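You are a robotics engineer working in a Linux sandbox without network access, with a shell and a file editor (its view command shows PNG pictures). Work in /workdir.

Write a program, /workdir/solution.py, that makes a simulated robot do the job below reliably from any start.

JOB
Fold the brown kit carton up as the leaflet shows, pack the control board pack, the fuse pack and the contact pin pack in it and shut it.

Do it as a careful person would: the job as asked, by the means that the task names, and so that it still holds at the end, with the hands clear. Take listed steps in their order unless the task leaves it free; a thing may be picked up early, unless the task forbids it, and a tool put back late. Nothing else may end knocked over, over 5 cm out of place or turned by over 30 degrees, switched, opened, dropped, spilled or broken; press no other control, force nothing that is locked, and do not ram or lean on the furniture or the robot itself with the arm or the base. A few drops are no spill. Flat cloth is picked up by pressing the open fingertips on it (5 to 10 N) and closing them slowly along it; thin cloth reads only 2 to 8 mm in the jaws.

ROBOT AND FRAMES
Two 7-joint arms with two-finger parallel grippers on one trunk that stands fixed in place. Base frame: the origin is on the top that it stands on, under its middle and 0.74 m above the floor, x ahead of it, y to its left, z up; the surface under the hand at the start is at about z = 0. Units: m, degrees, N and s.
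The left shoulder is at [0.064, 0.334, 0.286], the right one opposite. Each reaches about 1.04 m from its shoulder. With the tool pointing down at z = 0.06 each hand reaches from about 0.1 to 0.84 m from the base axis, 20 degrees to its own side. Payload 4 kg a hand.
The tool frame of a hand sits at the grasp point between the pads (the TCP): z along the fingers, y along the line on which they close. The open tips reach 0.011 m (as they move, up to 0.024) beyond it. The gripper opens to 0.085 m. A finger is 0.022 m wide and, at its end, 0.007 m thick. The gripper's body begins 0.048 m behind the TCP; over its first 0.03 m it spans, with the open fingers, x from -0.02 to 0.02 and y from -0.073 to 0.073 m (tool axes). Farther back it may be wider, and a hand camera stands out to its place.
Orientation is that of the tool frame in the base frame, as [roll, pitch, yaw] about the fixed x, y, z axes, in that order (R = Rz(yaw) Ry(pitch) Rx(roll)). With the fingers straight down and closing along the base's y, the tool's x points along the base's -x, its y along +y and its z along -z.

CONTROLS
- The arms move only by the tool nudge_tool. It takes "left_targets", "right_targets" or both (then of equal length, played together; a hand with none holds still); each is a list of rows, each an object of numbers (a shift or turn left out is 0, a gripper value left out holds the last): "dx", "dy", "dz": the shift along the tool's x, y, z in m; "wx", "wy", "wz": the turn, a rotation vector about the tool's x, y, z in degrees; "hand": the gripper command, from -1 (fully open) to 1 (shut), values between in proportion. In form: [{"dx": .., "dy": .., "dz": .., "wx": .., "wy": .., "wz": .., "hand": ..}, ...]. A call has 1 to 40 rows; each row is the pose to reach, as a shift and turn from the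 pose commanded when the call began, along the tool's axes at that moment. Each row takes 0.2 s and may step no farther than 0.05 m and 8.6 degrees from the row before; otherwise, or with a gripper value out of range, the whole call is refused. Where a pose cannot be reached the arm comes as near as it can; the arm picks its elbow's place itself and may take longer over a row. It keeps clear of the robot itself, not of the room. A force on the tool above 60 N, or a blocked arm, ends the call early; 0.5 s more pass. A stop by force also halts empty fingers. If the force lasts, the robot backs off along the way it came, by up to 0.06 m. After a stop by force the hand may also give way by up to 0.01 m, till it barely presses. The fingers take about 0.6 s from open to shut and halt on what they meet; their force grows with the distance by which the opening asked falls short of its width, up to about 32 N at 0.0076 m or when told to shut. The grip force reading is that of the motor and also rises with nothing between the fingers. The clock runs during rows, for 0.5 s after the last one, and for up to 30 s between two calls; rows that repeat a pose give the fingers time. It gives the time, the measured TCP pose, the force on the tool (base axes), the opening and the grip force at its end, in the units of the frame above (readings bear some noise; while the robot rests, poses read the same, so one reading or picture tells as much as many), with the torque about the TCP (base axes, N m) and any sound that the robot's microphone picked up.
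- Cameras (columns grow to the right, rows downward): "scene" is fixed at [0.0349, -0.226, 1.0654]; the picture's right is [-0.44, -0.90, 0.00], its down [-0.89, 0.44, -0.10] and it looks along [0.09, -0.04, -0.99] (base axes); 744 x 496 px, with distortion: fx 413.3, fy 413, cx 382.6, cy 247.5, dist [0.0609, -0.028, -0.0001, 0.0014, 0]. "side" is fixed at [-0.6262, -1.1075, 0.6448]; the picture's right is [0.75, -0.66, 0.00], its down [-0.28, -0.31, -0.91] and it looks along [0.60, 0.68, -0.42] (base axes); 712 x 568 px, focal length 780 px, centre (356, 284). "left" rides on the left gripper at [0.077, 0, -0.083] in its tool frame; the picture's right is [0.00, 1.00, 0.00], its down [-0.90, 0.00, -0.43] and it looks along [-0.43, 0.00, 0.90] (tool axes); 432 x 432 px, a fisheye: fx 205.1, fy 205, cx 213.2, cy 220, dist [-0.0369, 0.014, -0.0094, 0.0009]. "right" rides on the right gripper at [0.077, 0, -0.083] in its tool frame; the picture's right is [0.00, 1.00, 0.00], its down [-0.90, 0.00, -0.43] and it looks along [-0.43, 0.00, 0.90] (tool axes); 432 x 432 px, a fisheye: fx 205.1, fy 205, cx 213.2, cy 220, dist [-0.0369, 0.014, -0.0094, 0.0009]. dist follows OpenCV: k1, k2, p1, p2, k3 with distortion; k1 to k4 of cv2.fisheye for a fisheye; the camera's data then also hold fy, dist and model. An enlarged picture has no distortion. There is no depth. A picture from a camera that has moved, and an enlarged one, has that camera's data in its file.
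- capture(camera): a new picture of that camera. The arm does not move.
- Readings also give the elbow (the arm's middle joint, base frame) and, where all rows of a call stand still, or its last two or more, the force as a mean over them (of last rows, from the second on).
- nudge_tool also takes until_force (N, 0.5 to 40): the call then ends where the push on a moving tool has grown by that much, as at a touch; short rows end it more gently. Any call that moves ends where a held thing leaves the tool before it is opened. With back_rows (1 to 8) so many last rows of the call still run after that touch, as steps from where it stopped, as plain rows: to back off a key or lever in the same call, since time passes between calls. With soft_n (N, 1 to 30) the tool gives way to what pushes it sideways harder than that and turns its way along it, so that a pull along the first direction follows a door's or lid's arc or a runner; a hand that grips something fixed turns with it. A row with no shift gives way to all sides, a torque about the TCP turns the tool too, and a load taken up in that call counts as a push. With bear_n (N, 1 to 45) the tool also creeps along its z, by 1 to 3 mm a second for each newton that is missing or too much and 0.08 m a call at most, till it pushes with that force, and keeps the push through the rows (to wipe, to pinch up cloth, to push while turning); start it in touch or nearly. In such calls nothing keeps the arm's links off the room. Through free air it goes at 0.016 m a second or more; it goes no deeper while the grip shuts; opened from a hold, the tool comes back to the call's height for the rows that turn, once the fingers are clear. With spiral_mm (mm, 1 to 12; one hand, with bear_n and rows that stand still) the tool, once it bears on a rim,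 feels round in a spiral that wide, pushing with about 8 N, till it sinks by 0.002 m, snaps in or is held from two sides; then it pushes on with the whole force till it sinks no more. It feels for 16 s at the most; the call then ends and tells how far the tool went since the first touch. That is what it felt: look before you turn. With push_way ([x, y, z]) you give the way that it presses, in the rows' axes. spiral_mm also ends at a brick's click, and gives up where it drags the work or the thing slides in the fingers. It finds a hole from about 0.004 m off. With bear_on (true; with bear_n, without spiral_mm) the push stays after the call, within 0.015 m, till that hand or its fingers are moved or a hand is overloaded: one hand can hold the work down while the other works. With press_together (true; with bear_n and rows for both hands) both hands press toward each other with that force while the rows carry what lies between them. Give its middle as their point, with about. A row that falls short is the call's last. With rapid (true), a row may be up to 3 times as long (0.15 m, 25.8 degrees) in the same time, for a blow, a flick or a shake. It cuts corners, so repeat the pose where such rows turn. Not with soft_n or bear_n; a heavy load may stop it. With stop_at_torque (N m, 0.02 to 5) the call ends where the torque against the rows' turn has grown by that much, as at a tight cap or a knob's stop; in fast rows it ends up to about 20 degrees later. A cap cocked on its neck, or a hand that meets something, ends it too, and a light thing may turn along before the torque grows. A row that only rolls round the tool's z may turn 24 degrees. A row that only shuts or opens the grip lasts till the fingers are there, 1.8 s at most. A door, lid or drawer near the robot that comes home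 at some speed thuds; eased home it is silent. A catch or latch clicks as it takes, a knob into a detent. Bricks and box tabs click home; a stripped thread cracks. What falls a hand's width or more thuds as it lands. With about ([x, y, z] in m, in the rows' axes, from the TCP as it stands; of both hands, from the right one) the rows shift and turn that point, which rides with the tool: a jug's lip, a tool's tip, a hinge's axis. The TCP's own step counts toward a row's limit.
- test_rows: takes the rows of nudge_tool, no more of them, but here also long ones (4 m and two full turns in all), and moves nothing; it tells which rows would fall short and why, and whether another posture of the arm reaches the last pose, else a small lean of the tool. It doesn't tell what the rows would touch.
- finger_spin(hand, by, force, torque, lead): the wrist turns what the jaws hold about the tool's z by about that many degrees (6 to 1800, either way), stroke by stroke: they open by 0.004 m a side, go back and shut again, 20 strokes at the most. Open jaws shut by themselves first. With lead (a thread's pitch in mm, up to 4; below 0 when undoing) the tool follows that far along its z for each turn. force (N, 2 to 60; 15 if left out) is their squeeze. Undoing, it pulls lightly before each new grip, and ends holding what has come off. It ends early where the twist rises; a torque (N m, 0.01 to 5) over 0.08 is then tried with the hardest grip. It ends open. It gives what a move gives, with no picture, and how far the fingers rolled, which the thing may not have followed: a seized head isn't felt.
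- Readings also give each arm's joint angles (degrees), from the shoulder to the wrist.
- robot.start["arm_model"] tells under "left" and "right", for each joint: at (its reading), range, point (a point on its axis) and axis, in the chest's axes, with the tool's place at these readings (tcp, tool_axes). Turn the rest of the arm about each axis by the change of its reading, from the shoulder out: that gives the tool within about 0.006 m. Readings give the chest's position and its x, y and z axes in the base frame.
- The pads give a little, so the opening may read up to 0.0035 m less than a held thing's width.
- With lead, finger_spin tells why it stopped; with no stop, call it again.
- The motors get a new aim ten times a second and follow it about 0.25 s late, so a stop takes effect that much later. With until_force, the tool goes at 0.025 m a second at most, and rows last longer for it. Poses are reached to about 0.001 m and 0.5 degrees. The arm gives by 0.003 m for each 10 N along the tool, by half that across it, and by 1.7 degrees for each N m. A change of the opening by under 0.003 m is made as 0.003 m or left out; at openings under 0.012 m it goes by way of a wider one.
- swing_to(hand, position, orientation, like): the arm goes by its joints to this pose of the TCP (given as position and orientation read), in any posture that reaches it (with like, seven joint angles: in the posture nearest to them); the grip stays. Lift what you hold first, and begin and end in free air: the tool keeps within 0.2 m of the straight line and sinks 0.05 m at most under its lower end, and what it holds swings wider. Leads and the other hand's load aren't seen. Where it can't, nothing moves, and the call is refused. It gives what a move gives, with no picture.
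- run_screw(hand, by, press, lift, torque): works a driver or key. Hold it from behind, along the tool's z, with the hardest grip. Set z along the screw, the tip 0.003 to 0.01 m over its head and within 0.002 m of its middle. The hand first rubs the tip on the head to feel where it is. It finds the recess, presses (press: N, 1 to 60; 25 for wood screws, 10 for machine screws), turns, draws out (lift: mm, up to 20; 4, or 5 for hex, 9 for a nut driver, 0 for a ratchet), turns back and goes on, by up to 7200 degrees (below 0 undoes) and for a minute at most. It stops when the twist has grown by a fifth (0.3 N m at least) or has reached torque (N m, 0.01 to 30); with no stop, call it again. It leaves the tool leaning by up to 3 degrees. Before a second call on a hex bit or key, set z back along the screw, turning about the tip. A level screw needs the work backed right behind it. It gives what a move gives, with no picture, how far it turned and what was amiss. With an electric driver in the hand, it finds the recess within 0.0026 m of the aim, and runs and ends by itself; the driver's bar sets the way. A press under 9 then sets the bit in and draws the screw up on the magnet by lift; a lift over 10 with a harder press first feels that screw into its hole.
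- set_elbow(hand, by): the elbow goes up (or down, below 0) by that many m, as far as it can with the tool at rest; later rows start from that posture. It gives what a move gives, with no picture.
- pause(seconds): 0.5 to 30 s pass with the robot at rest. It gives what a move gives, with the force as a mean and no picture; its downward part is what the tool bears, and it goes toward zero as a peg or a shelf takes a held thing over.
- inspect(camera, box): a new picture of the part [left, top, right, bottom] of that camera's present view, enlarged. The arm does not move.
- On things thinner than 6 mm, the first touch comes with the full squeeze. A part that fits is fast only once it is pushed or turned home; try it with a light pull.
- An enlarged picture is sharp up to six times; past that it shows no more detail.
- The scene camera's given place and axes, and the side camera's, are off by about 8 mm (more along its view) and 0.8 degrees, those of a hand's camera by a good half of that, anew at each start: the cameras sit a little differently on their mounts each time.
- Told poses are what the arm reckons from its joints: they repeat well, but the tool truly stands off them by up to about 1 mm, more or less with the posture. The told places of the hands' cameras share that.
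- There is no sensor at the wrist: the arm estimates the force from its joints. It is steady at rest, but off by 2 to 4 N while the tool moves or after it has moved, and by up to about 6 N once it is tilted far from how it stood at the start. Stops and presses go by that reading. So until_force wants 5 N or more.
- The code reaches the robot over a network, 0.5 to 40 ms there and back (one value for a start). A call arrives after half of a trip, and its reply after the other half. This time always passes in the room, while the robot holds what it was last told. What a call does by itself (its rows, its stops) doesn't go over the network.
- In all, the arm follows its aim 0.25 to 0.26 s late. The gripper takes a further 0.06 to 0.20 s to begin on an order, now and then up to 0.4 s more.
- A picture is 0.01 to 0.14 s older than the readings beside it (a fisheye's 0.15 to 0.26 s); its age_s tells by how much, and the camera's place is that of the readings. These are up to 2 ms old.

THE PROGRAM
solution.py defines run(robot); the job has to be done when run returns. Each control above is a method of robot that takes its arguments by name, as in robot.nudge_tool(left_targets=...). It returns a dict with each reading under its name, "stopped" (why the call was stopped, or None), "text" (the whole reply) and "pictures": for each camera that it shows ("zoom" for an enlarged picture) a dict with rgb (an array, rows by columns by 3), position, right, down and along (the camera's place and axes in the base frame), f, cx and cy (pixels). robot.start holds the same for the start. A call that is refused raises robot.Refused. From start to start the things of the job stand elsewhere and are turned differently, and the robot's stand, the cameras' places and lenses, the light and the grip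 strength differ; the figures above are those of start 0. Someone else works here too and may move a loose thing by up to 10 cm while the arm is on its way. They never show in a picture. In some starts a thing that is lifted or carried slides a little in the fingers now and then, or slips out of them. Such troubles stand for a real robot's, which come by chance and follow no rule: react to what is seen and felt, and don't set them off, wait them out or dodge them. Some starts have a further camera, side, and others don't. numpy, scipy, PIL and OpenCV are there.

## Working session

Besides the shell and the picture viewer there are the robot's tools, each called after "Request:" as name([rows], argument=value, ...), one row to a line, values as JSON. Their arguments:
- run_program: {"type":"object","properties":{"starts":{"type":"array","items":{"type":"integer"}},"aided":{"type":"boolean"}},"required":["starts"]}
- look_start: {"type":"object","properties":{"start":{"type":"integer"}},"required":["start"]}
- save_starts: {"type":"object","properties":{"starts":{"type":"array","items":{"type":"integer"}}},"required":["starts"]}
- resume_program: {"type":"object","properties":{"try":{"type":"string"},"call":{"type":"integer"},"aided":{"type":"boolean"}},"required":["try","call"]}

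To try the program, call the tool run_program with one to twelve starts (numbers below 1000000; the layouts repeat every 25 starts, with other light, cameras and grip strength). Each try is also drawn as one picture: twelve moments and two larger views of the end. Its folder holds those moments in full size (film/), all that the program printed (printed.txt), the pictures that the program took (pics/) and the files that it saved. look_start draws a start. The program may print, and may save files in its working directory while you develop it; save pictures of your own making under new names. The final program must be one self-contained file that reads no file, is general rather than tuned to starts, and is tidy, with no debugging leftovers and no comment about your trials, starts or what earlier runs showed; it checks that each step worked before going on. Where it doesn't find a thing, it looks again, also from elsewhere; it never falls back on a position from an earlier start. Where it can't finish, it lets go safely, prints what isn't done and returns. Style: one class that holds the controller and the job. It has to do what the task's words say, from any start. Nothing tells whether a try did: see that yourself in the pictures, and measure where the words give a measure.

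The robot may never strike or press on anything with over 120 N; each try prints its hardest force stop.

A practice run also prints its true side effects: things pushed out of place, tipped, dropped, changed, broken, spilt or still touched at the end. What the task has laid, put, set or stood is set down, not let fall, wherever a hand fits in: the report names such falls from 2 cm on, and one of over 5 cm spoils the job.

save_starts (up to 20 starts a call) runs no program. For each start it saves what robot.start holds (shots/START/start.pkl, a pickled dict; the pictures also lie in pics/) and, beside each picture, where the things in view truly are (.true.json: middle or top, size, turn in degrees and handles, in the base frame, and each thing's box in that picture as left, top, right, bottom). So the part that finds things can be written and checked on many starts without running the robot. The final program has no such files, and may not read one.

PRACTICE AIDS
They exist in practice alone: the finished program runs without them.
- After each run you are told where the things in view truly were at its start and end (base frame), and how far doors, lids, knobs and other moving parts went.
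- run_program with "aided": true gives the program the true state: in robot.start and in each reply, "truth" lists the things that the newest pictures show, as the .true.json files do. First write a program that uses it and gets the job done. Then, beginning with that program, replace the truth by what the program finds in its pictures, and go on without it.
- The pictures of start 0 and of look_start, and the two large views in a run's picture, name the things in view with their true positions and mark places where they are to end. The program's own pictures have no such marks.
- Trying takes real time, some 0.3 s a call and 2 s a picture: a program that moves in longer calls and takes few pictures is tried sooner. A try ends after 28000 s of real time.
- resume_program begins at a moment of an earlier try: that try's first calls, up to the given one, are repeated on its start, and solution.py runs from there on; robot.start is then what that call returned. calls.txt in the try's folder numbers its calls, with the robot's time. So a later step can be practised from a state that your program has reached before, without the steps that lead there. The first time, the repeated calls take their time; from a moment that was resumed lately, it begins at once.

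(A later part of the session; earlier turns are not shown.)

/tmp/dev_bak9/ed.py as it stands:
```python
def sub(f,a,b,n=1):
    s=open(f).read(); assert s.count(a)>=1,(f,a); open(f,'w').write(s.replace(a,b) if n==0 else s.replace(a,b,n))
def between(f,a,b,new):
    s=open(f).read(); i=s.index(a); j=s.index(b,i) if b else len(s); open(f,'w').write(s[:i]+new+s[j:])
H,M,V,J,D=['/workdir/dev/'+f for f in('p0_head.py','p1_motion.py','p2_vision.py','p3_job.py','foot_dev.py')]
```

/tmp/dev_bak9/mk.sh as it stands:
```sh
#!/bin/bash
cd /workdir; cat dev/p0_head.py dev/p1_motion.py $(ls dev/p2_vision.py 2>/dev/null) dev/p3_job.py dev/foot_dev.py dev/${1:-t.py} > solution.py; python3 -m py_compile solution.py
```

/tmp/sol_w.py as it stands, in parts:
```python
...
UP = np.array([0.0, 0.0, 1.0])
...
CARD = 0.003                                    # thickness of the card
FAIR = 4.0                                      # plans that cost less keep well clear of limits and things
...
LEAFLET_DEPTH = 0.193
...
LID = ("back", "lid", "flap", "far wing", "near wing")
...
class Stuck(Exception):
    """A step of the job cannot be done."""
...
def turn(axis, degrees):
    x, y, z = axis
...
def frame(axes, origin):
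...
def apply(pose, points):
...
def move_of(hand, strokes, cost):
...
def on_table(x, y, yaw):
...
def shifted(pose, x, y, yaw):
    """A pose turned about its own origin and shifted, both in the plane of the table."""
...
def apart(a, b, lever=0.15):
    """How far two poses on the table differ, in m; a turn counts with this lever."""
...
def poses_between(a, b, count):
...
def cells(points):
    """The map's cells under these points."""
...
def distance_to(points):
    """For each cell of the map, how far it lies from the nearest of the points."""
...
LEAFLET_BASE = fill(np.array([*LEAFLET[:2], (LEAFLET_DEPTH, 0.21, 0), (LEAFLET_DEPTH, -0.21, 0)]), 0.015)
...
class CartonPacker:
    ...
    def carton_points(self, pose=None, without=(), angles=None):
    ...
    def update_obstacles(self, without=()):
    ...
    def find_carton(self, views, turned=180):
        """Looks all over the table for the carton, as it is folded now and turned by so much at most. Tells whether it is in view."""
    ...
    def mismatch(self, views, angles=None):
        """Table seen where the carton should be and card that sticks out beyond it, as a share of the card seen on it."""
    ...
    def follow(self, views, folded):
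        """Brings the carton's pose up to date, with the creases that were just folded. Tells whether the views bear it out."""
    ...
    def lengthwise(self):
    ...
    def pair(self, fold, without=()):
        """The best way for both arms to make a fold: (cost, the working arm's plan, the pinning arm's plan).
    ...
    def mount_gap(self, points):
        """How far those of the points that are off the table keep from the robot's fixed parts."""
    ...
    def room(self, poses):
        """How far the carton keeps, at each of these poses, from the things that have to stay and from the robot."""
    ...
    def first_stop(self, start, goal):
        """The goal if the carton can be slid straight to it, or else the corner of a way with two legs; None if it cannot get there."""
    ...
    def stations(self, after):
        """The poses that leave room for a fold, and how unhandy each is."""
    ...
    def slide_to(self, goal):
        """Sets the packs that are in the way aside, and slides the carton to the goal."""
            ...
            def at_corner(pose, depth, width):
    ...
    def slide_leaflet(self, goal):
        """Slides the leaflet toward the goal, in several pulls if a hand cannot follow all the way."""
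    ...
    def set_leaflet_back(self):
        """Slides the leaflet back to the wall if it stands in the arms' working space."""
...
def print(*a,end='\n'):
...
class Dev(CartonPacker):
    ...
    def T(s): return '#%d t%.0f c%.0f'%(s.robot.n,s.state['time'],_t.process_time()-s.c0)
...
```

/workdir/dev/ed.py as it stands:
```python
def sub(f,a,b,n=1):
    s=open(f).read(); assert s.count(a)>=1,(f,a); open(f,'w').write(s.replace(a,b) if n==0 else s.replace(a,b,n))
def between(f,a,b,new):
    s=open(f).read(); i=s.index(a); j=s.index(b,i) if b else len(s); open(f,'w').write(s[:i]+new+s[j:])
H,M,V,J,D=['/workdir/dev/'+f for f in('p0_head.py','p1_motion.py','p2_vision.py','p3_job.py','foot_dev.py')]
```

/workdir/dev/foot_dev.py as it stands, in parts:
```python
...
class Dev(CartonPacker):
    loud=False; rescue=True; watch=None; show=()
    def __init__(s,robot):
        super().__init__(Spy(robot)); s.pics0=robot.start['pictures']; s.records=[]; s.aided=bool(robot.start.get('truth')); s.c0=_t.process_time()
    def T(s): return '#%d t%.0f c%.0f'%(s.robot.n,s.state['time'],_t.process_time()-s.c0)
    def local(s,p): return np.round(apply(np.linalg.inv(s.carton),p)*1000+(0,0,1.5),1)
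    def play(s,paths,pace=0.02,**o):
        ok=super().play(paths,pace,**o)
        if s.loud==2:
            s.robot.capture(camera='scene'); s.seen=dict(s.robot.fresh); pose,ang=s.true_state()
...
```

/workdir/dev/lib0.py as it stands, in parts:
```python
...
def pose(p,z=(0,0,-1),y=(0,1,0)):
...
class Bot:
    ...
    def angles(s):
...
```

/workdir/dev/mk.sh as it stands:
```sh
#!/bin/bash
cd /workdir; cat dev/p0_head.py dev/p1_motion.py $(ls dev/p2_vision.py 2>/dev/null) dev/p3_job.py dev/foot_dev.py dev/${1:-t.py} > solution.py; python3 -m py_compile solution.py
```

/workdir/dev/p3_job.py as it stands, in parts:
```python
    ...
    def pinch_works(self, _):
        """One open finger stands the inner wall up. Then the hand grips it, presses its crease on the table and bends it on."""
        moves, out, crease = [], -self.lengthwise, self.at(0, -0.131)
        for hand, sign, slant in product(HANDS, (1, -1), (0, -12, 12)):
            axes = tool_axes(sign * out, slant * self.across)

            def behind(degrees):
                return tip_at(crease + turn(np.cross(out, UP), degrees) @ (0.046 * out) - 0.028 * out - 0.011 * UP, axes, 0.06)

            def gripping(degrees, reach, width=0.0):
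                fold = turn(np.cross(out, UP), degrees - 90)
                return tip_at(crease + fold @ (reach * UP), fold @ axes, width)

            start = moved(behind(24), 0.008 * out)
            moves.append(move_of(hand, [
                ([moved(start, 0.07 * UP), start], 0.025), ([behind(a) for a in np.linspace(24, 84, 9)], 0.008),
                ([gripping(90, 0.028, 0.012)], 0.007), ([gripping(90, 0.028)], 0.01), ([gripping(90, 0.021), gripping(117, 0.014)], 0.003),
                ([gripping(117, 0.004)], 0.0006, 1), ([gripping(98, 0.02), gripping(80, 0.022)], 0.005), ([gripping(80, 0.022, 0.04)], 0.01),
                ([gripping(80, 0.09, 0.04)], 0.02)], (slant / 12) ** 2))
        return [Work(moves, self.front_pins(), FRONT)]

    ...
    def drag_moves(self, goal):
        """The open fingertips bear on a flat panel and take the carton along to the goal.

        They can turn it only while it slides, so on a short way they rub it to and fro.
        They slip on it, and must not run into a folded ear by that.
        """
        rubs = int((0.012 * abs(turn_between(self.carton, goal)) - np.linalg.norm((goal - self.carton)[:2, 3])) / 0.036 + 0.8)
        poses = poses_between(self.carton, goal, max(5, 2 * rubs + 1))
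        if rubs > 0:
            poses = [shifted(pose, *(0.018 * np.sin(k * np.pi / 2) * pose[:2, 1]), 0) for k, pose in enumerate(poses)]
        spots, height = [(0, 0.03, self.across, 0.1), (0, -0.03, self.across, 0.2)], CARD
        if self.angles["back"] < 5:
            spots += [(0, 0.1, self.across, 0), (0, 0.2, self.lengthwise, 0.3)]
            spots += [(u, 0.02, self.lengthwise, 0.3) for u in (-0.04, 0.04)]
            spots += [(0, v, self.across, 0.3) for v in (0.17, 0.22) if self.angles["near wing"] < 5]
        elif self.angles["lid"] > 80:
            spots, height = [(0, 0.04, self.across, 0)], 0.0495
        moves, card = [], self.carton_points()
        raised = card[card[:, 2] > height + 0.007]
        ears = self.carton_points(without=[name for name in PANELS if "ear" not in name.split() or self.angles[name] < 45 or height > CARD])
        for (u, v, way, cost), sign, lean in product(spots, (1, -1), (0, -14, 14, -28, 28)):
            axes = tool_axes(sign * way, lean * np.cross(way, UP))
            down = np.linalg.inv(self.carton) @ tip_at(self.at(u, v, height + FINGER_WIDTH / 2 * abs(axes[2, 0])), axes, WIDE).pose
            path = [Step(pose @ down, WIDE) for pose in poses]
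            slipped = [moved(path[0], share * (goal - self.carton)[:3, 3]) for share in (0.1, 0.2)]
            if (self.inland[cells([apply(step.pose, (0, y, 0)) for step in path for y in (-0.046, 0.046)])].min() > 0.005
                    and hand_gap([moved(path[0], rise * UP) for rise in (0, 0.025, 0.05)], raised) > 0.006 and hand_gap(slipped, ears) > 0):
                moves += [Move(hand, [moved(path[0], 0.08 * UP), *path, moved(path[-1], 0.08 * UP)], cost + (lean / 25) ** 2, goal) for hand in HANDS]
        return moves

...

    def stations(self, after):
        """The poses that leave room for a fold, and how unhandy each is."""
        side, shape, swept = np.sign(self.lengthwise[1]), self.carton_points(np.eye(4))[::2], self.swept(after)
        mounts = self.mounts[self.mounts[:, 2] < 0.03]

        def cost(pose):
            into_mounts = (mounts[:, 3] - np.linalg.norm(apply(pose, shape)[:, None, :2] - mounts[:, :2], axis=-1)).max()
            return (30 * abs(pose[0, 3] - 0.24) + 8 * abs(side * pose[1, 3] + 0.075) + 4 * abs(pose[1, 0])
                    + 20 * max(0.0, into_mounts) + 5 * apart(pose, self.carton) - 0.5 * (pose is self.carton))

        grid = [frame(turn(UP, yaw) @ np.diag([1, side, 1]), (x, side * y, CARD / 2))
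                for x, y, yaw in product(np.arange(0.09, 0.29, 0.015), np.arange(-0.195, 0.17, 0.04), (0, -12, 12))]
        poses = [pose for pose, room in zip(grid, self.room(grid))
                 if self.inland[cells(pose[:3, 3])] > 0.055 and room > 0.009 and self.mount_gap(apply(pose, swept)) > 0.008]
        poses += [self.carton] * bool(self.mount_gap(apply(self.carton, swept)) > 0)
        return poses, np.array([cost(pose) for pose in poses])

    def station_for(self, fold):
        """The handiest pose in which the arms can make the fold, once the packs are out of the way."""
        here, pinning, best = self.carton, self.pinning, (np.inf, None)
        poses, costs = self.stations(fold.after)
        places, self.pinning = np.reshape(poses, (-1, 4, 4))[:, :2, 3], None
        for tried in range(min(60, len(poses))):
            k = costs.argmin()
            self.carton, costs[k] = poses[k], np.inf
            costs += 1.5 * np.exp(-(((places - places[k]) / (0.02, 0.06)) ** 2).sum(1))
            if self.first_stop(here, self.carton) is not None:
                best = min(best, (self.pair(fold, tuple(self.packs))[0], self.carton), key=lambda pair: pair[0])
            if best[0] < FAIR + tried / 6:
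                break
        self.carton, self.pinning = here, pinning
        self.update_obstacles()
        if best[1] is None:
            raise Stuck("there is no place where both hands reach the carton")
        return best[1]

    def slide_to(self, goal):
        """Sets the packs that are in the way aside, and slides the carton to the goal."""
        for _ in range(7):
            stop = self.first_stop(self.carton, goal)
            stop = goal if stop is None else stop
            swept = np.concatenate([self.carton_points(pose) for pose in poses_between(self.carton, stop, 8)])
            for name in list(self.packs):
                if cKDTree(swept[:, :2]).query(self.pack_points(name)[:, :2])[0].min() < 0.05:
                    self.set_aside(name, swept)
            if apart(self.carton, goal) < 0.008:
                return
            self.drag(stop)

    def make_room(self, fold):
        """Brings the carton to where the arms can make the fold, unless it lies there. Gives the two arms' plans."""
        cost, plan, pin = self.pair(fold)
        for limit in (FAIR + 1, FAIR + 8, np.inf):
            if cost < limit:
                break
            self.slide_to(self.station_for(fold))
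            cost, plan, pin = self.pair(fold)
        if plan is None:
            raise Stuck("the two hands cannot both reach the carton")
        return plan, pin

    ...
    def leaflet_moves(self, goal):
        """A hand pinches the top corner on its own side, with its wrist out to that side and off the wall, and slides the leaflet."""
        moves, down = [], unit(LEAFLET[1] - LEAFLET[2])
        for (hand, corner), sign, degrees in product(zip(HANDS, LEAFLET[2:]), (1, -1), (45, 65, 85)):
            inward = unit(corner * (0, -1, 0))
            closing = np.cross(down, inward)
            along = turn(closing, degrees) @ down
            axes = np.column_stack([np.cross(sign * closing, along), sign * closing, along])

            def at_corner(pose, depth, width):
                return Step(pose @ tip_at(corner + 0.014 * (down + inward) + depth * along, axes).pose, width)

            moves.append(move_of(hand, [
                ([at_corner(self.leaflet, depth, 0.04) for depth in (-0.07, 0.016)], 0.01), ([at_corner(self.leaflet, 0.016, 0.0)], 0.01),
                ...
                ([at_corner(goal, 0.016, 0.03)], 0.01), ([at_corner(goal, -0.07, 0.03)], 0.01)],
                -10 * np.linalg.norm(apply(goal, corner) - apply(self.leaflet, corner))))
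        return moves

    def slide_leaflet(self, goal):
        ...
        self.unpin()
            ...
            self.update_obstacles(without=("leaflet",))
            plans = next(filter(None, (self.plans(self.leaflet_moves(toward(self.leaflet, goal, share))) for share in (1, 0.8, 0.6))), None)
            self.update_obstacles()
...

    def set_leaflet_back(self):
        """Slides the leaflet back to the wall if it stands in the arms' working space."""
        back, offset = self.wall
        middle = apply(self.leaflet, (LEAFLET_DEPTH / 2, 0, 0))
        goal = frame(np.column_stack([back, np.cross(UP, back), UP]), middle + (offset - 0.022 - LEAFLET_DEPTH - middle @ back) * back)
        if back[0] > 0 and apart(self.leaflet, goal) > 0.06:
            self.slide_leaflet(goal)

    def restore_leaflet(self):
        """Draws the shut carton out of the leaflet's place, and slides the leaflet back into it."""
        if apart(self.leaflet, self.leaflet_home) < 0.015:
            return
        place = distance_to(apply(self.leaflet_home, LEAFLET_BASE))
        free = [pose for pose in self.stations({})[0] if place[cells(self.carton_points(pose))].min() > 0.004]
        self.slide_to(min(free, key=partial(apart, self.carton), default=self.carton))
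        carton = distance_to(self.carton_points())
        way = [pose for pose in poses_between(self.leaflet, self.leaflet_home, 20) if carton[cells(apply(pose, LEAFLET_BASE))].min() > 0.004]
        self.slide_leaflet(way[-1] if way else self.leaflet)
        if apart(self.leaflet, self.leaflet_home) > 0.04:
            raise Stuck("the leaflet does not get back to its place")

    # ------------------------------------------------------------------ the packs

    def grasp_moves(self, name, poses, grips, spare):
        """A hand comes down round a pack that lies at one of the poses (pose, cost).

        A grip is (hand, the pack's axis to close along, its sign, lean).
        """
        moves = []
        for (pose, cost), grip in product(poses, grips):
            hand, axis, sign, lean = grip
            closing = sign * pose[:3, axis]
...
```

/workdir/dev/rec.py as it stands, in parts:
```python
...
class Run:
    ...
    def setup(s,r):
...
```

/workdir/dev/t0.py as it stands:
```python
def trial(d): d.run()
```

View /workdir/dev/s1.png

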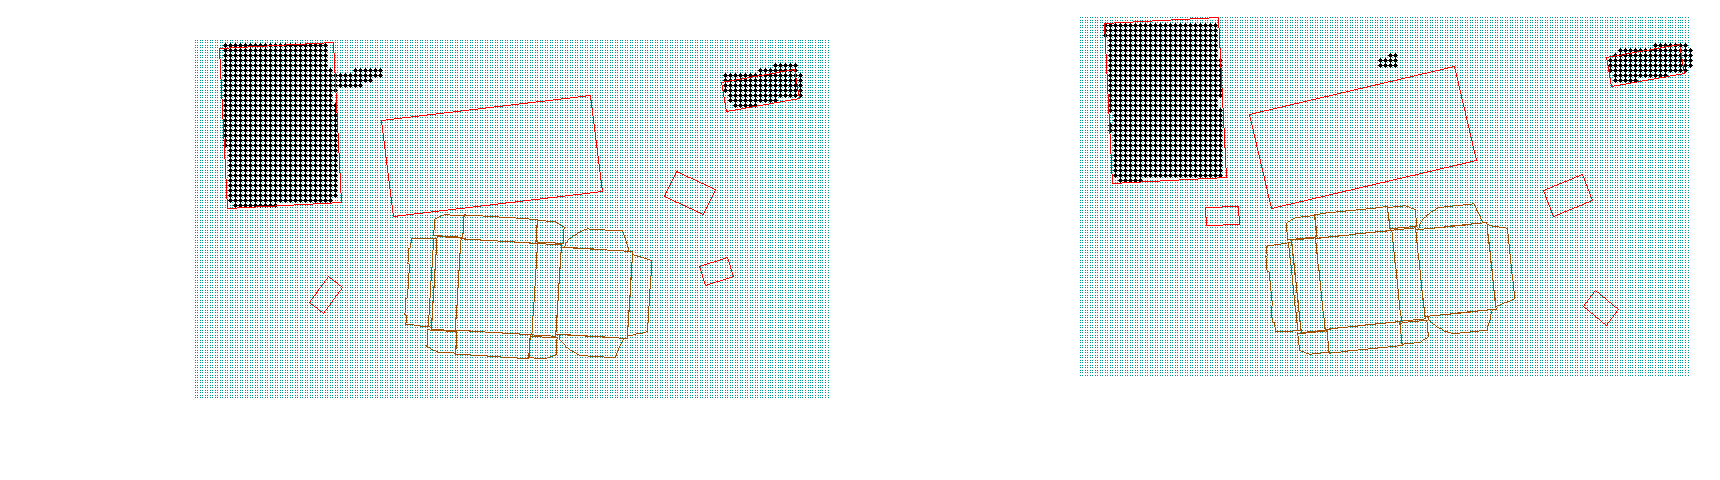

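```bash
cd /workdir/dev; export OMP_NUM_THREADS=1 OPENBLAS_NUM_THREADS=1; python3 - <<'E'
from ed import *
sub(J,"""            moves.append(move_of(hand, [
                ([at_corner(self.leaflet, depth, 0.04)""","""            shift = apply(np.linalg.inv(self.leaflet) @ goal, corner) - corner
            moves.append(move_of(hand, [
                ([at_corner(self.leaflet, depth, 0.04)""")
sub(J,"-10 * np.linalg.norm(apply(goal, corner) - apply(self.leaflet, corner))))","10 * (shift @ inward - np.linalg.norm(shift))))")
sub(J,"for share in (1, 0.8, 0.6)), None)","for share in (1, 0.8, 0.6, 0.4)), None)") if "for share in (1, 0.8, 0.6)), None)" in open(J).read() else sub(J,"for share in (1, 0.8, 0.6))), None)","for share in (1, 0.8, 0.6, 0.4))), None)")
between(J,"    def set_leaflet_back(self):","    # ------------------------------------------------------------------ the packs",'''    def set_leaflet_back(self):
        """Slides the leaflet back to the wall if it stands in the arms' working space, and along the wall if that is too near."""
        back, offset = self.wall
        middle = apply(self.leaflet, (LEAFLET_DEPTH / 2, 0, 0))
        goal = frame(np.column_stack([back, np.cross(UP, back), UP]), middle + (offset - 0.022 - LEAFLET_DEPTH - middle @ back) * back)
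        if back[0] > 0 and apart(self.leaflet, goal) > 0.06:
            self.slide_leaflet(goal)
        if back[0] > 0 and goal[0, 3] < 0.385:
            things, ends = distance_to(np.concatenate([self.clutter, *map(self.pack_points, self.packs)])), []
            for way in (1, -1):
                end, edge = shifted(goal, *(-0.006 * back[:2]), 0), LEAFLET_BASE[way * LEAFLET_BASE[:, 1] > 0.2] + (0, 0.02 * way, 0)
                while way * end[1, 3] < 0.43 and np.minimum(things - 0.012, self.inland)[cells(apply(end, edge))].min() > 0:
                    end = end @ on_table(0, 0.01 * way, 0)
                ends.append(end)
            self.slide_leaflet(max(ends, key=lambda end: abs(end[1, 3])))

    def restore_leaflet(self):
        """Draws the shut carton out of the leaflet's way, and slides the leaflet back into its place."""
        if apart(self.leaflet, self.leaflet_home) < 0.015:
            return
        way = poses_between(self.leaflet, self.leaflet_home, 20)
        swept = distance_to(np.concatenate([apply(pose, LEAFLET_BASE) for pose in way]))
        free = [pose for pose in self.stations({})[0] if swept[cells(self.carton_points(pose))].min() > 0.004]
        self.slide_to(min(free, key=partial(apart, self.carton), default=self.carton))
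        carton = distance_to(self.carton_points())
        way = [pose for pose in way if carton[cells(apply(pose, LEAFLET_BASE))].min() > 0.004]
        self.slide_leaflet(way[-1] if way else self.leaflet)
        if apart(self.leaflet, self.leaflet_home) > 0.04:
            raise Stuck("the leaflet does not get back to its place")

''')
between(J,"    def stations(self, after):","    def slide_to(self, goal):",'''    def stations(self, after):
        """The poses that leave room for a fold, and how unhandy each is. The less room there is, the closer they are set."""
        side, shape, swept = np.sign(self.lengthwise[1]), self.carton_points(np.eye(4))[::2], self.swept(after)
        mounts = self.mounts[self.mounts[:, 2] < 0.03]

        def cost(pose):
            into_mounts = (mounts[:, 3] - np.linalg.norm(apply(pose, shape)[:, None, :2] - mounts[:, :2], axis=-1)).max()
            return (30 * abs(pose[0, 3] - 0.24) + 8 * abs(side * pose[1, 3] + 0.075) + 4 * abs(pose[1, 0])
                    + 20 * max(0.0, into_mounts) + 5 * apart(pose, self.carton) - 0.5 * (pose is self.carton))

        for pitch, yaws in ((0.04, (0, -12, 12)), (0.01, (0, -12, 12, -22, 22))):
            grid = [frame(turn(UP, yaw) @ np.diag([1, side, 1]), (x, side * y, CARD / 2))
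                    for x, y, yaw in product(np.arange(0.09, 0.29, 0.015), np.arange(-0.195, 0.17, pitch), yaws)]
            poses = [pose for pose, room in zip(grid, self.room(grid))
                     if self.inland[cells(pose[:3, 3])] > 0.055 and room > 0.009 and self.mount_gap(apply(pose, swept)) > 0.008]
            if len(poses) > 55:
                break
        poses += [self.carton] * bool(self.mount_gap(apply(self.carton, swept)) > 0)
        return poses, np.array([cost(pose) for pose in poses])

    def station_for(self, fold):
        """The handiest pose in which the arms can make the fold, once the packs are out of the way."""
        here, pinning, found = self.carton, self.pinning, []
        poses, costs = self.stations(fold.after)
        places, order, self.pinning = np.reshape(poses, (-1, 4, 4))[:, :2, 3], costs.copy(), None
        for tried in range(min(90, len(poses))):
            k = order.argmin()
            self.carton, order[k] = poses[k], np.inf
            order += 1.5 * np.exp(-(((places - places[k]) / (0.02, 0.06)) ** 2).sum(1))
            cost = np.inf if self.first_stop(here, self.carton) is None else self.pair(fold, tuple(self.packs))[0]
            found += [(cost + 0.4 * costs[k], cost, k)] * bool(cost < np.inf)
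            if found and min(found)[1] < FAIR + tried / 6:
                break
        self.carton, self.pinning = here, pinning
        self.update_obstacles()
        if not found:
            raise Stuck("there is no place where both hands reach the carton")
        return poses[min(found)[2]]

''')
E
./mk.sh t0.py; (timeout 560 python3 fake.py '[10,0,3]' > /tmp/f10 2>&1 &  timeout 560 python3 fake.py '[20,8,17]' > /tmp/f20 2>&1; wait); cut -c1-220 /tmp/f10 /tmp/f20
```

```text
----- 10
start [ 0.03 -0.14] 3 side -1.0 {'board': [0.18, -0.57], 'fuse': [-0.01, -0.6], 'pin': [0.0, 0.18]}
leaflet [ 0.301 -0.13 ]
leaflet [ 0.309 -0.407]
#21 t43 c3 station far side [ 0.135 -0.075] 0 
#57 t97 c11 station near side [ 0.195 -0.155] -12 
#103 t164 c16 station far back ear [ 0.165 -0.085] -12 
#127 t199 c20 station near front ear [ 0.24  -0.095] -21 
#224 t358 c34 station flap [0.195 0.025] -12 
#285 t448 c41 station far wing [0.18  0.025] -21 
#318 t498 c48 station back [ 0.27  -0.005] -21 
#344 t532 c54 station lid [ 0.21  -0.055] 0 
#365 t563 c58 low route 0.32 None [ 0.17 -0.57] [ 0.18 -0.04]
#374 t576 c58 packed board [-35. -13.]
#384 t588 c62 low route 0.32 None [-0.01 -0.6 ] [ 0.25 -0.1 ]
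#394 t601 c62 packed fuse [33. 45.]
#410 t622 c63 packed pin [ 37. -20.]
#410 t622 c67 station lid [0.24  0.005] -12 
leaflet [ 0.241 -0.154]
 fs:2.3 ns:2.6 ffe:1.5 fbe:3.8 nfe:1.7 nbe:1.9 i:2.5 i:2.8 f:1.0 r:3.8 f:5.6 nw:1.3 fw:3.3 b:2.3 l:4.5
#473 t730 c69 END
----- 0
start [ 0.04 -0.16] -18 side -1.0 {'board': [0.08, -0.58], 'fuse': [0.21, -0.62], 'pin': [0.18, 0.04]}
#4 t5 c5 station far side [0.12  0.075] 0 
#22 t27 c7 aside pin [ 0.35 -0.63]
#67 t97 c12 station near side [0.18  0.115] 12 
#128 t186 c19 station near front ear [0.18  0.015] 0 
#153 t227 c25 station near back ear [ 0.165 -0.035] 0 
#208 t306 c34 station inner [0.18  0.015] 0 
#263 t391 c40 station flap [0.195 0.075] 0 
#319 t469 c48 station far wing [0.195 0.155] 0 
#347 t511 c66 station back [ 0.255 -0.015] -12 
#364 t539 c81 station back [ 0.285 -0.015] -21 
#384 t564 c86 station lid [0.195 0.075] 0 
#425 t623 c89 packed board [-35. -13.]
#446 t650 c91 packed fuse [33. 45.]
#466 t675 c94 packed pin [ 37. -20.]
#466 t675 c98 station lid [0.195 0.145] 0 
 fs:2.8 ns:2.7 ffe:4.2 fbe:1.2 nfe:1.4 nbe:1.8 i:2.1 i:5.4 f:0.9 r:1.5 f:2.1 nw:1.0 fw:3.6 b:2.1 l:4.6
#499 t728 c99 END
----- 3
start [0.08 0.16] -11 side 1.0 {'board': [0.25, 0.54], 'fuse': [0.12, 0.58], 'pin': [0.22, -0.21]}
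#2 t3 c2 station far side [ 0.24  -0.075] 0 
#18 t23 c4 aside pin [0.26 0.69]
#239 t376 c33 station back [0.24  0.165] 0 
#258 t400 c34 aside board [0.26 0.57]
#306 t465 c37 packed board [-35. -13.]
#324 t487 c39 packed fuse [33. 45.]
#342 t510 c41 packed pin [ 37. -20.]
 fs:1.4 ns:2.9 ffe:1.0 fbe:1.0 nfe:2.7 nbe:3.0 i:2.6 i:0.6 f:0.4 r:4.0 f:2.4 nw:1.0 fw:2.6 b:2.3 l:2.8
#366 t551 c41 END
----- 20
start [ 0.09 -0.15] -4 side -1.0 {'board': [0.28, -0.54], 'fuse': [0.12, -0.59], 'pin': [0.07, 0.19]}
leaflet [ 0.351 -0.144]
leaflet [ 0.358 -0.349]
#20 t39 c2 station far side [ 0.21  -0.045] 0 
#40 t65 c3 aside pin [ 0.35 -0.66]
#75 t116 c17 station near side [ 0.285 -0.045] -21 
#111 t174 c23 station far back ear [ 0.195 -0.045] 0 
#137 t215 c28 station near front ear [ 0.225 -0.035] 0 
#256 t392 c38 station near wing [0.225 0.075] 0 
#293 t445 c46 station far wing [0.15  0.075] 0 
#322 t492 c57 station back [ 0.24  -0.165] 0 
#347 t525 c59 aside board [ 0.26 -0.57]
#398 t592 c64 packed board [-35. -13.]
#409 t605 c67 low route 0.32 None [ 0.11 -0.59] [ 0.27 -0.21]
#418 t617 c68 packed fuse [33. 45.]
#426 t627 c70 low route 0.32 None [ 0.35 -0.66] [ 0.28 -0.14]
#434 t637 c71 packed pin [ 37. -20.]
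leaflet [ 0.26  -0.167]
 fs:1.0 ns:2.8 ffe:0.6 fbe:2.4 nfe:3.2 nbe:1.3 i:2.5 i:0.8 f:0.8 r:3.0 f:3.6 nw:2.0 fw:4.2 b:3.5 l:3.0
#484 t723 c73 END
----- 8
start [ 0.1  -0.16] 6 side -1.0 {'board': [0.27, -0.57], 'fuse': [0.04, -0.64], 'pin': [0.23, 0.12]}
leaflet [ 0.396 -0.168]
#10 t21 c7 station far side [ 0.18  -0.045] 0 
#26 t41 c9 aside pin [ 0.35 -0.48]
#59 t90 c20 station near side [ 0.24  -0.075] 0 
#124 t188 c32 station near back ear [ 0.255 -0.085] 0 
#207 t317 c40 station flap [ 0.24  -0.005] 0 
#240 t362 c44 station near wing [0.21  0.035] 0 
#270 t406 c48 station far wing [0.195 0.075] 0 
#304 t456 c57 station back [ 0.27  -0.005] 0 
#320 t478 c66 station back [ 0.285 -0.005] 0 
#365 t531 c71 packed board [-35. -13.]
#374 t542 c74 low route 0.32 None [ 0.05 -0.64] [ 0.32 -0.05]
#383 t555 c74 packed fuse [33. 45.]
#391 t564 c77 low route 0.32 None [ 0.35 -0.48] [0.32 0.02]
#399 t574 c77 packed pin [ 37. -20.]
leaflet [ 0.311 -0.183]
 fs:3.0 ns:2.7 ffe:1.5 fbe:2.6 nfe:2.6 nbe:3.3 i:1.0 i:3.0 f:0.4 r:0.4 f:3.6 nw:2.4 fw:3.8 b:2.6 l:2.4
#449 t657 c79 END
----- 17
start [ 0.06 -0.16] -14 side 1.0 {'board': [0.15, 0.22], 'fuse': [-0.0, 0.25], 'pin': [0.21, -0.36]}
#3 t3 c2 station far side [ 0.24  -0.075] 0 
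#20 t24 c3 aside board [ 0.26 -0.51]
#33 t41 c3 aside pin [ 0.14 -0.6 ]
#145 t220 c17 station inner [ 0.27  -0.075] 0 
#211 t326 c25 station near wing [ 0.24  -0.075] 0 
#256 t396 c41 station back [0.24  0.165] 0 
#312 t470 c44 packed board [-35. -13.]
#331 t496 c44 aside fuse [ 0.26 -0.51]
#349 t518 c44 packed fuse [33. 45.]
#367 t541 c45 packed pin [ 37. -20.]
 fs:1.3 ns:2.8 ffe:1.0 fbe:1.0 nfe:2.7 nbe:3.0 i:2.6 i:4.4 f:2.3 r:1.4 f:1.6 nw:1.0 fw:2.6 b:2.3 l:3.0
#391 t582 c45 END
```

```bash
cd /workdir/dev; export OMP_NUM_THREADS=1 OPENBLAS_NUM_THREADS=1; python3 - <<'E'
from ed import *
sub(J,"""            spots, height = [(0, 0.04, self.across, 0)], 0.0495
""","""            spots, height = [(0, 0.04, self.across, 0)], 0.0495
        elif self.packed:
            spots, height = [(0, -0.02, self.across, 0)], CARD + 0.019
""")
sub(J,"for limit in (FAIR + 1, FAIR + 8, np.inf):","for limit in (FAIR + 1, FAIR + 8, np.inf)[bool(self.packed):]:")
sub(D,"loud=False; rescue=True","loud=False; rescue=False")
E
./mk.sh t0.py; cat > /workdir/dev/rp.py <<'E'
# rp.py RUN_START.. : replays the recorded looks
import sys; sys.path.insert(0,'/workdir/dev')
from rec import *
for run in sys.argv[1:]:
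    R=Run(run); d=R.d; bad=0
    for r in R.records:
        if r['truth'][0] is None or os.environ.get('F') and os.environ['F'] not in r['folded']: continue
        V=R.setup(r); n=next((n for n in (2,3) if n<=len(V) and d.follow(V[:n],r['folded'])),None)
        if n is None and len(V)>3: n=6 if d.find_carton(V[3:],60) and d.follow(V[3:],r['folded']) else None
        pose,ang=r['truth']; off={k:(round(d.angles[k]),round(v)) for k,v in ang.items() if abs(d.angles[k]-v)>9 and 'ear' not in k and k not in('rim','inner')}
        if n!=len(V) or apart(pose,d.carton)>.004 or off and r['folded']: print(run,r['n'],len(V),'->',n,'%.1f'%(1000*apart(pose,d.carton)),off,r['folded'],flush=True)
E
(timeout 500 python3 rp.py 078_start46 078_start29 078_start33 > /tmp/r1 2>&1 & timeout 500 python3 rp.py 078_start31 078_start38 078_start43 > /tmp/r2 2>&1; wait); cat /tmp/r1 /tmp/r2 | cut -c1-200
```

```text
078_start46 316 3 -> 2 1.8 {} []
078_start46 332 3 -> 2 1.4 {} ['inner']
078_start46 559 6 -> 2 1.4 {} []
078_start46 587 6 -> 2 1.6 {} []
078_start46 615 6 -> 2 1.3 {} []
078_start46 643 6 -> 2 1.8 {} []
078_start46 671 6 -> 2 1.5 {} []
078_start46 699 6 -> 2 1.6 {} []
078_start29 115 4 -> 2 0.2 {} []
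078_start29 655 6 -> 6 3.1 {'back': (38, -1), 'lid': (-2, 39)} ['back', 'lid']
078_start29 700 6 -> 6 2.9 {'back': (35, -1), 'lid': (-12, 40)} ['back', 'lid']
078_start29 744 2 -> 2 1.5 {'back': (35, 0), 'lid': (-12, 42)} ['back', 'lid']
078_start29 763 2 -> 2 1.8 {'back': (40, 13), 'lid': (5, 45)} ['back', 'lid']
078_start29 798 3 -> 2 0.9 {'lid': (7, 20)} ['back', 'lid']
078_start29 823 4 -> 2 0.8 {} []
078_start29 852 4 -> 2 0.2 {} []
078_start29 880 3 -> 2 0.8 {} []
078_start33 141 4 -> 2 1.1 {} ['far side', 'far front ear', 'far back ear']
078_start33 686 3 -> 2 0.5 {} ['back', 'lid']
078_start33 708 9 -> 2 0.6 {} []
078_start33 749 6 -> 2 1.0 {} []
078_start33 794 3 -> 2 0.6 {} []
078_start31 546 2 -> 2 4.6 {} []
078_start31 560 2 -> 2 4.2 {} ['flap']
078_start31 635 2 -> 2 4.4 {} []
078_start31 771 3 -> 2 0.8 {} ['back', 'lid']
078_start31 796 7 -> 2 1.2 {} []
078_start31 839 4 -> 2 0.8 {'lid': (-4, -17)} []
078_start31 862 3 -> 2 2.4 {} []
078_start31 907 2 -> 2 2.2 {'lid': (0, 19), 'flap': (58, 72)} ['lid', 'back', 'flap']
078_start31 915 6 -> None 9.5 {'lid': (0, 17), 'flap': (58, 70)} []
078_start31 934 6 -> None 6.2 {'back': (68, 46)} []
078_start38 641 3 -> 2 1.8 {} ['back', 'lid']
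078_start38 662 4 -> 2 2.2 {} []
078_start38 688 4 -> 2 3.0 {} []
078_start38 714 3 -> 2 3.9 {} []
078_start43 605 3 -> 2 1.2 {} ['back', 'lid']
078_start43 630 4 -> 2 0.5 {} []
078_start43 657 4 -> 2 0.4 {} []
078_start43 682 3 -> 2 0.5 {} []
```

```bash
cd /workdir/dev; export OMP_NUM_THREADS=1 OPENBLAS_NUM_THREADS=1; cat > /tmp/a6.py <<'E'
import sys; sys.path.insert(0,'/workdir/dev')
from rec import *
for run in sys.argv[1:]:
    R=Run(run); d=R.d
    for r in R.records:
        if 'lid' not in r['folded'] or r['truth'][0] is None: continue
        V=R.setup(r); pose,ang=r['truth']; d.carton=pose; got=r['got'][1]; T={**got,**ang}
        S=[V[:2]]+([V[3:6]] if len(V)>=6 else [])
        for W in S:
            t=time.time(); g=sorted((d.mismatch(W,{**got,'back':b,'lid':l,'flap':T['flap']}),b,l) for b,l in product(range(1,95,10),range(-30,100,10)))
            print(run[-7:],r['n'],len(W),'true',[round(ang.get(k,999)) for k in LID[:3]],'%.4f'%d.mismatch(W,T),'got',[round(got[k]) for k in LID[:3]],'%.4f'%d.mismatch(W,got),['%.4f %d %d'%x for x in g[:3]],'%.1fs'%(time.time()-t),flush=True)
E
(python3 /tmp/a6.py 078_start29 078_start33 078_start40 078_start26 > /tmp/r1 & python3 /tmp/a6.py 078_start31 078_start38 078_start43 078_start59 > /tmp/r2; wait); cat /tmp/r1 /tmp/r2
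```

```text
start29 655 2 true [-1, 39, 54] 0.2402 got [38, -2, 56] 0.2298 ['0.1470 81 -10', '0.1492 71 0', '0.1504 91 -20'] 0.5s
start29 655 3 true [-1, 39, 54] 0.0006 got [38, -2, 56] 0.0062 ['0.0012 1 40', '0.0012 11 30', '0.0025 1 30'] 0.8s
start29 700 2 true [-1, 40, 53] 0.2339 got [35, -12, 53] 0.2303 ['0.1407 81 -10', '0.1430 71 0', '0.1449 91 -20'] 0.5s
start29 700 3 true [-1, 40, 53] 0.0005 got [35, -12, 53] 0.0027 ['0.0007 1 40', '0.0010 1 30', '0.0011 11 20'] 0.8s
start29 744 2 true [0, 42, 999] 0.0007 got [35, -12, 52] 0.0036 ['0.0008 1 40', '0.0008 11 30', '0.0014 21 10'] 0.5s
start29 763 2 true [13, 45, 53] 0.0007 got [40, 5, 52] 0.0023 ['0.0006 11 50', '0.0010 31 20', '0.0015 21 30'] 0.5s
start29 798 2 true [43, 20, 999] 0.0085 got [44, 7, 52] 0.0167 ['0.0086 41 20', '0.0089 51 10', '0.0097 31 30'] 0.5s
start29 932 2 true [88, 94, 86] 0.0020 got [89, 89, 91] 0.0015 ['0.0022 91 90', '0.0270 81 90', '0.0286 91 80'] 0.5s
start33 686 2 true [999, 999, 999] 0.0200 got [39, -3, 54] 0.0200 ['0.0191 41 30', '0.0193 51 20', '0.0194 31 50'] 0.5s
start33 848 2 true [88, 94, 86] 0.0007 got [89, 90, 91] 0.0007 ['0.0007 91 90', '0.0318 91 80', '0.0361 81 90'] 0.5s
start40 578 2 true [38, 999, 999] 0.0041 got [39, -3, 45] 0.0040 ['0.0040 31 10', '0.0040 41 0', '0.0040 1 60'] 0.5s
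start40 708 2 true [88, 94, 86] 0.0007 got [91, 87, 91] 0.0007 ['0.0007 91 90', '0.0274 91 80', '0.0304 81 90'] 0.5s
start26 561 2 true [38, 999, 999] 0.0007 got [40, -3, 57] 0.0007 ['0.0008 31 10', '0.0009 51 -20', '0.0023 41 0'] 0.5s
start26 688 2 true [88, 94, 86] 0.0006 got [89, 90, 91] 0.0006 ['0.0010 91 90', '0.0297 81 90', '0.0306 91 80'] 0.5s
start31 771 2 true [36, 999, 999] 0.0225 got [37, -4, 45] 0.0225 ['0.0212 31 -10', '0.0212 11 40', '0.0213 21 30'] 0.5s
start31 907 2 true [999, 19, 72] 0.3370 got [68, 0, 58] 0.0094 ['0.0043 61 10', '0.0089 51 20', '0.0245 81 -20'] 0.5s
start31 1025 2 true [87, 91, 88] 0.0007 got [89, 89, 91] 0.0007 ['0.0007 91 90', '0.0279 91 80', '0.0301 81 90'] 0.5s
start38 641 2 true [36, -13, 999] 0.0061 got [34, -5, 53] 0.0032 ['0.0030 31 10', '0.0032 31 0', '0.0033 41 -20'] 0.6s
start38 770 2 true [88, 94, 86] 0.0006 got [87, 92, 91] 0.0007 ['0.0007 91 90', '0.0294 91 80', '0.0366 81 90'] 0.5s
start43 605 2 true [36, 999, 999] 0.0031 got [32, -10, 50] 0.0029 ['0.0029 31 -10', '0.0030 41 -20', '0.0031 21 10'] 0.5s
start43 736 2 true [87, 94, 86] 0.0007 got [89, 89, 91] 0.0007 ['0.0007 91 90', '0.0263 81 90', '0.0281 91 80'] 0.5s
start59 547 2 true [36, 999, 999] 0.0097 got [34, -6, 54] 0.0078 ['0.0078 21 10', '0.0078 31 0', '0.0078 11 30'] 0.5s
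start59 672 2 true [88, 94, 86] 0.0007 got [87, 91, 91] 0.0007 ['0.0007 91 90', '0.0319 91 80', '0.0322 81 90'] 0.5s
```

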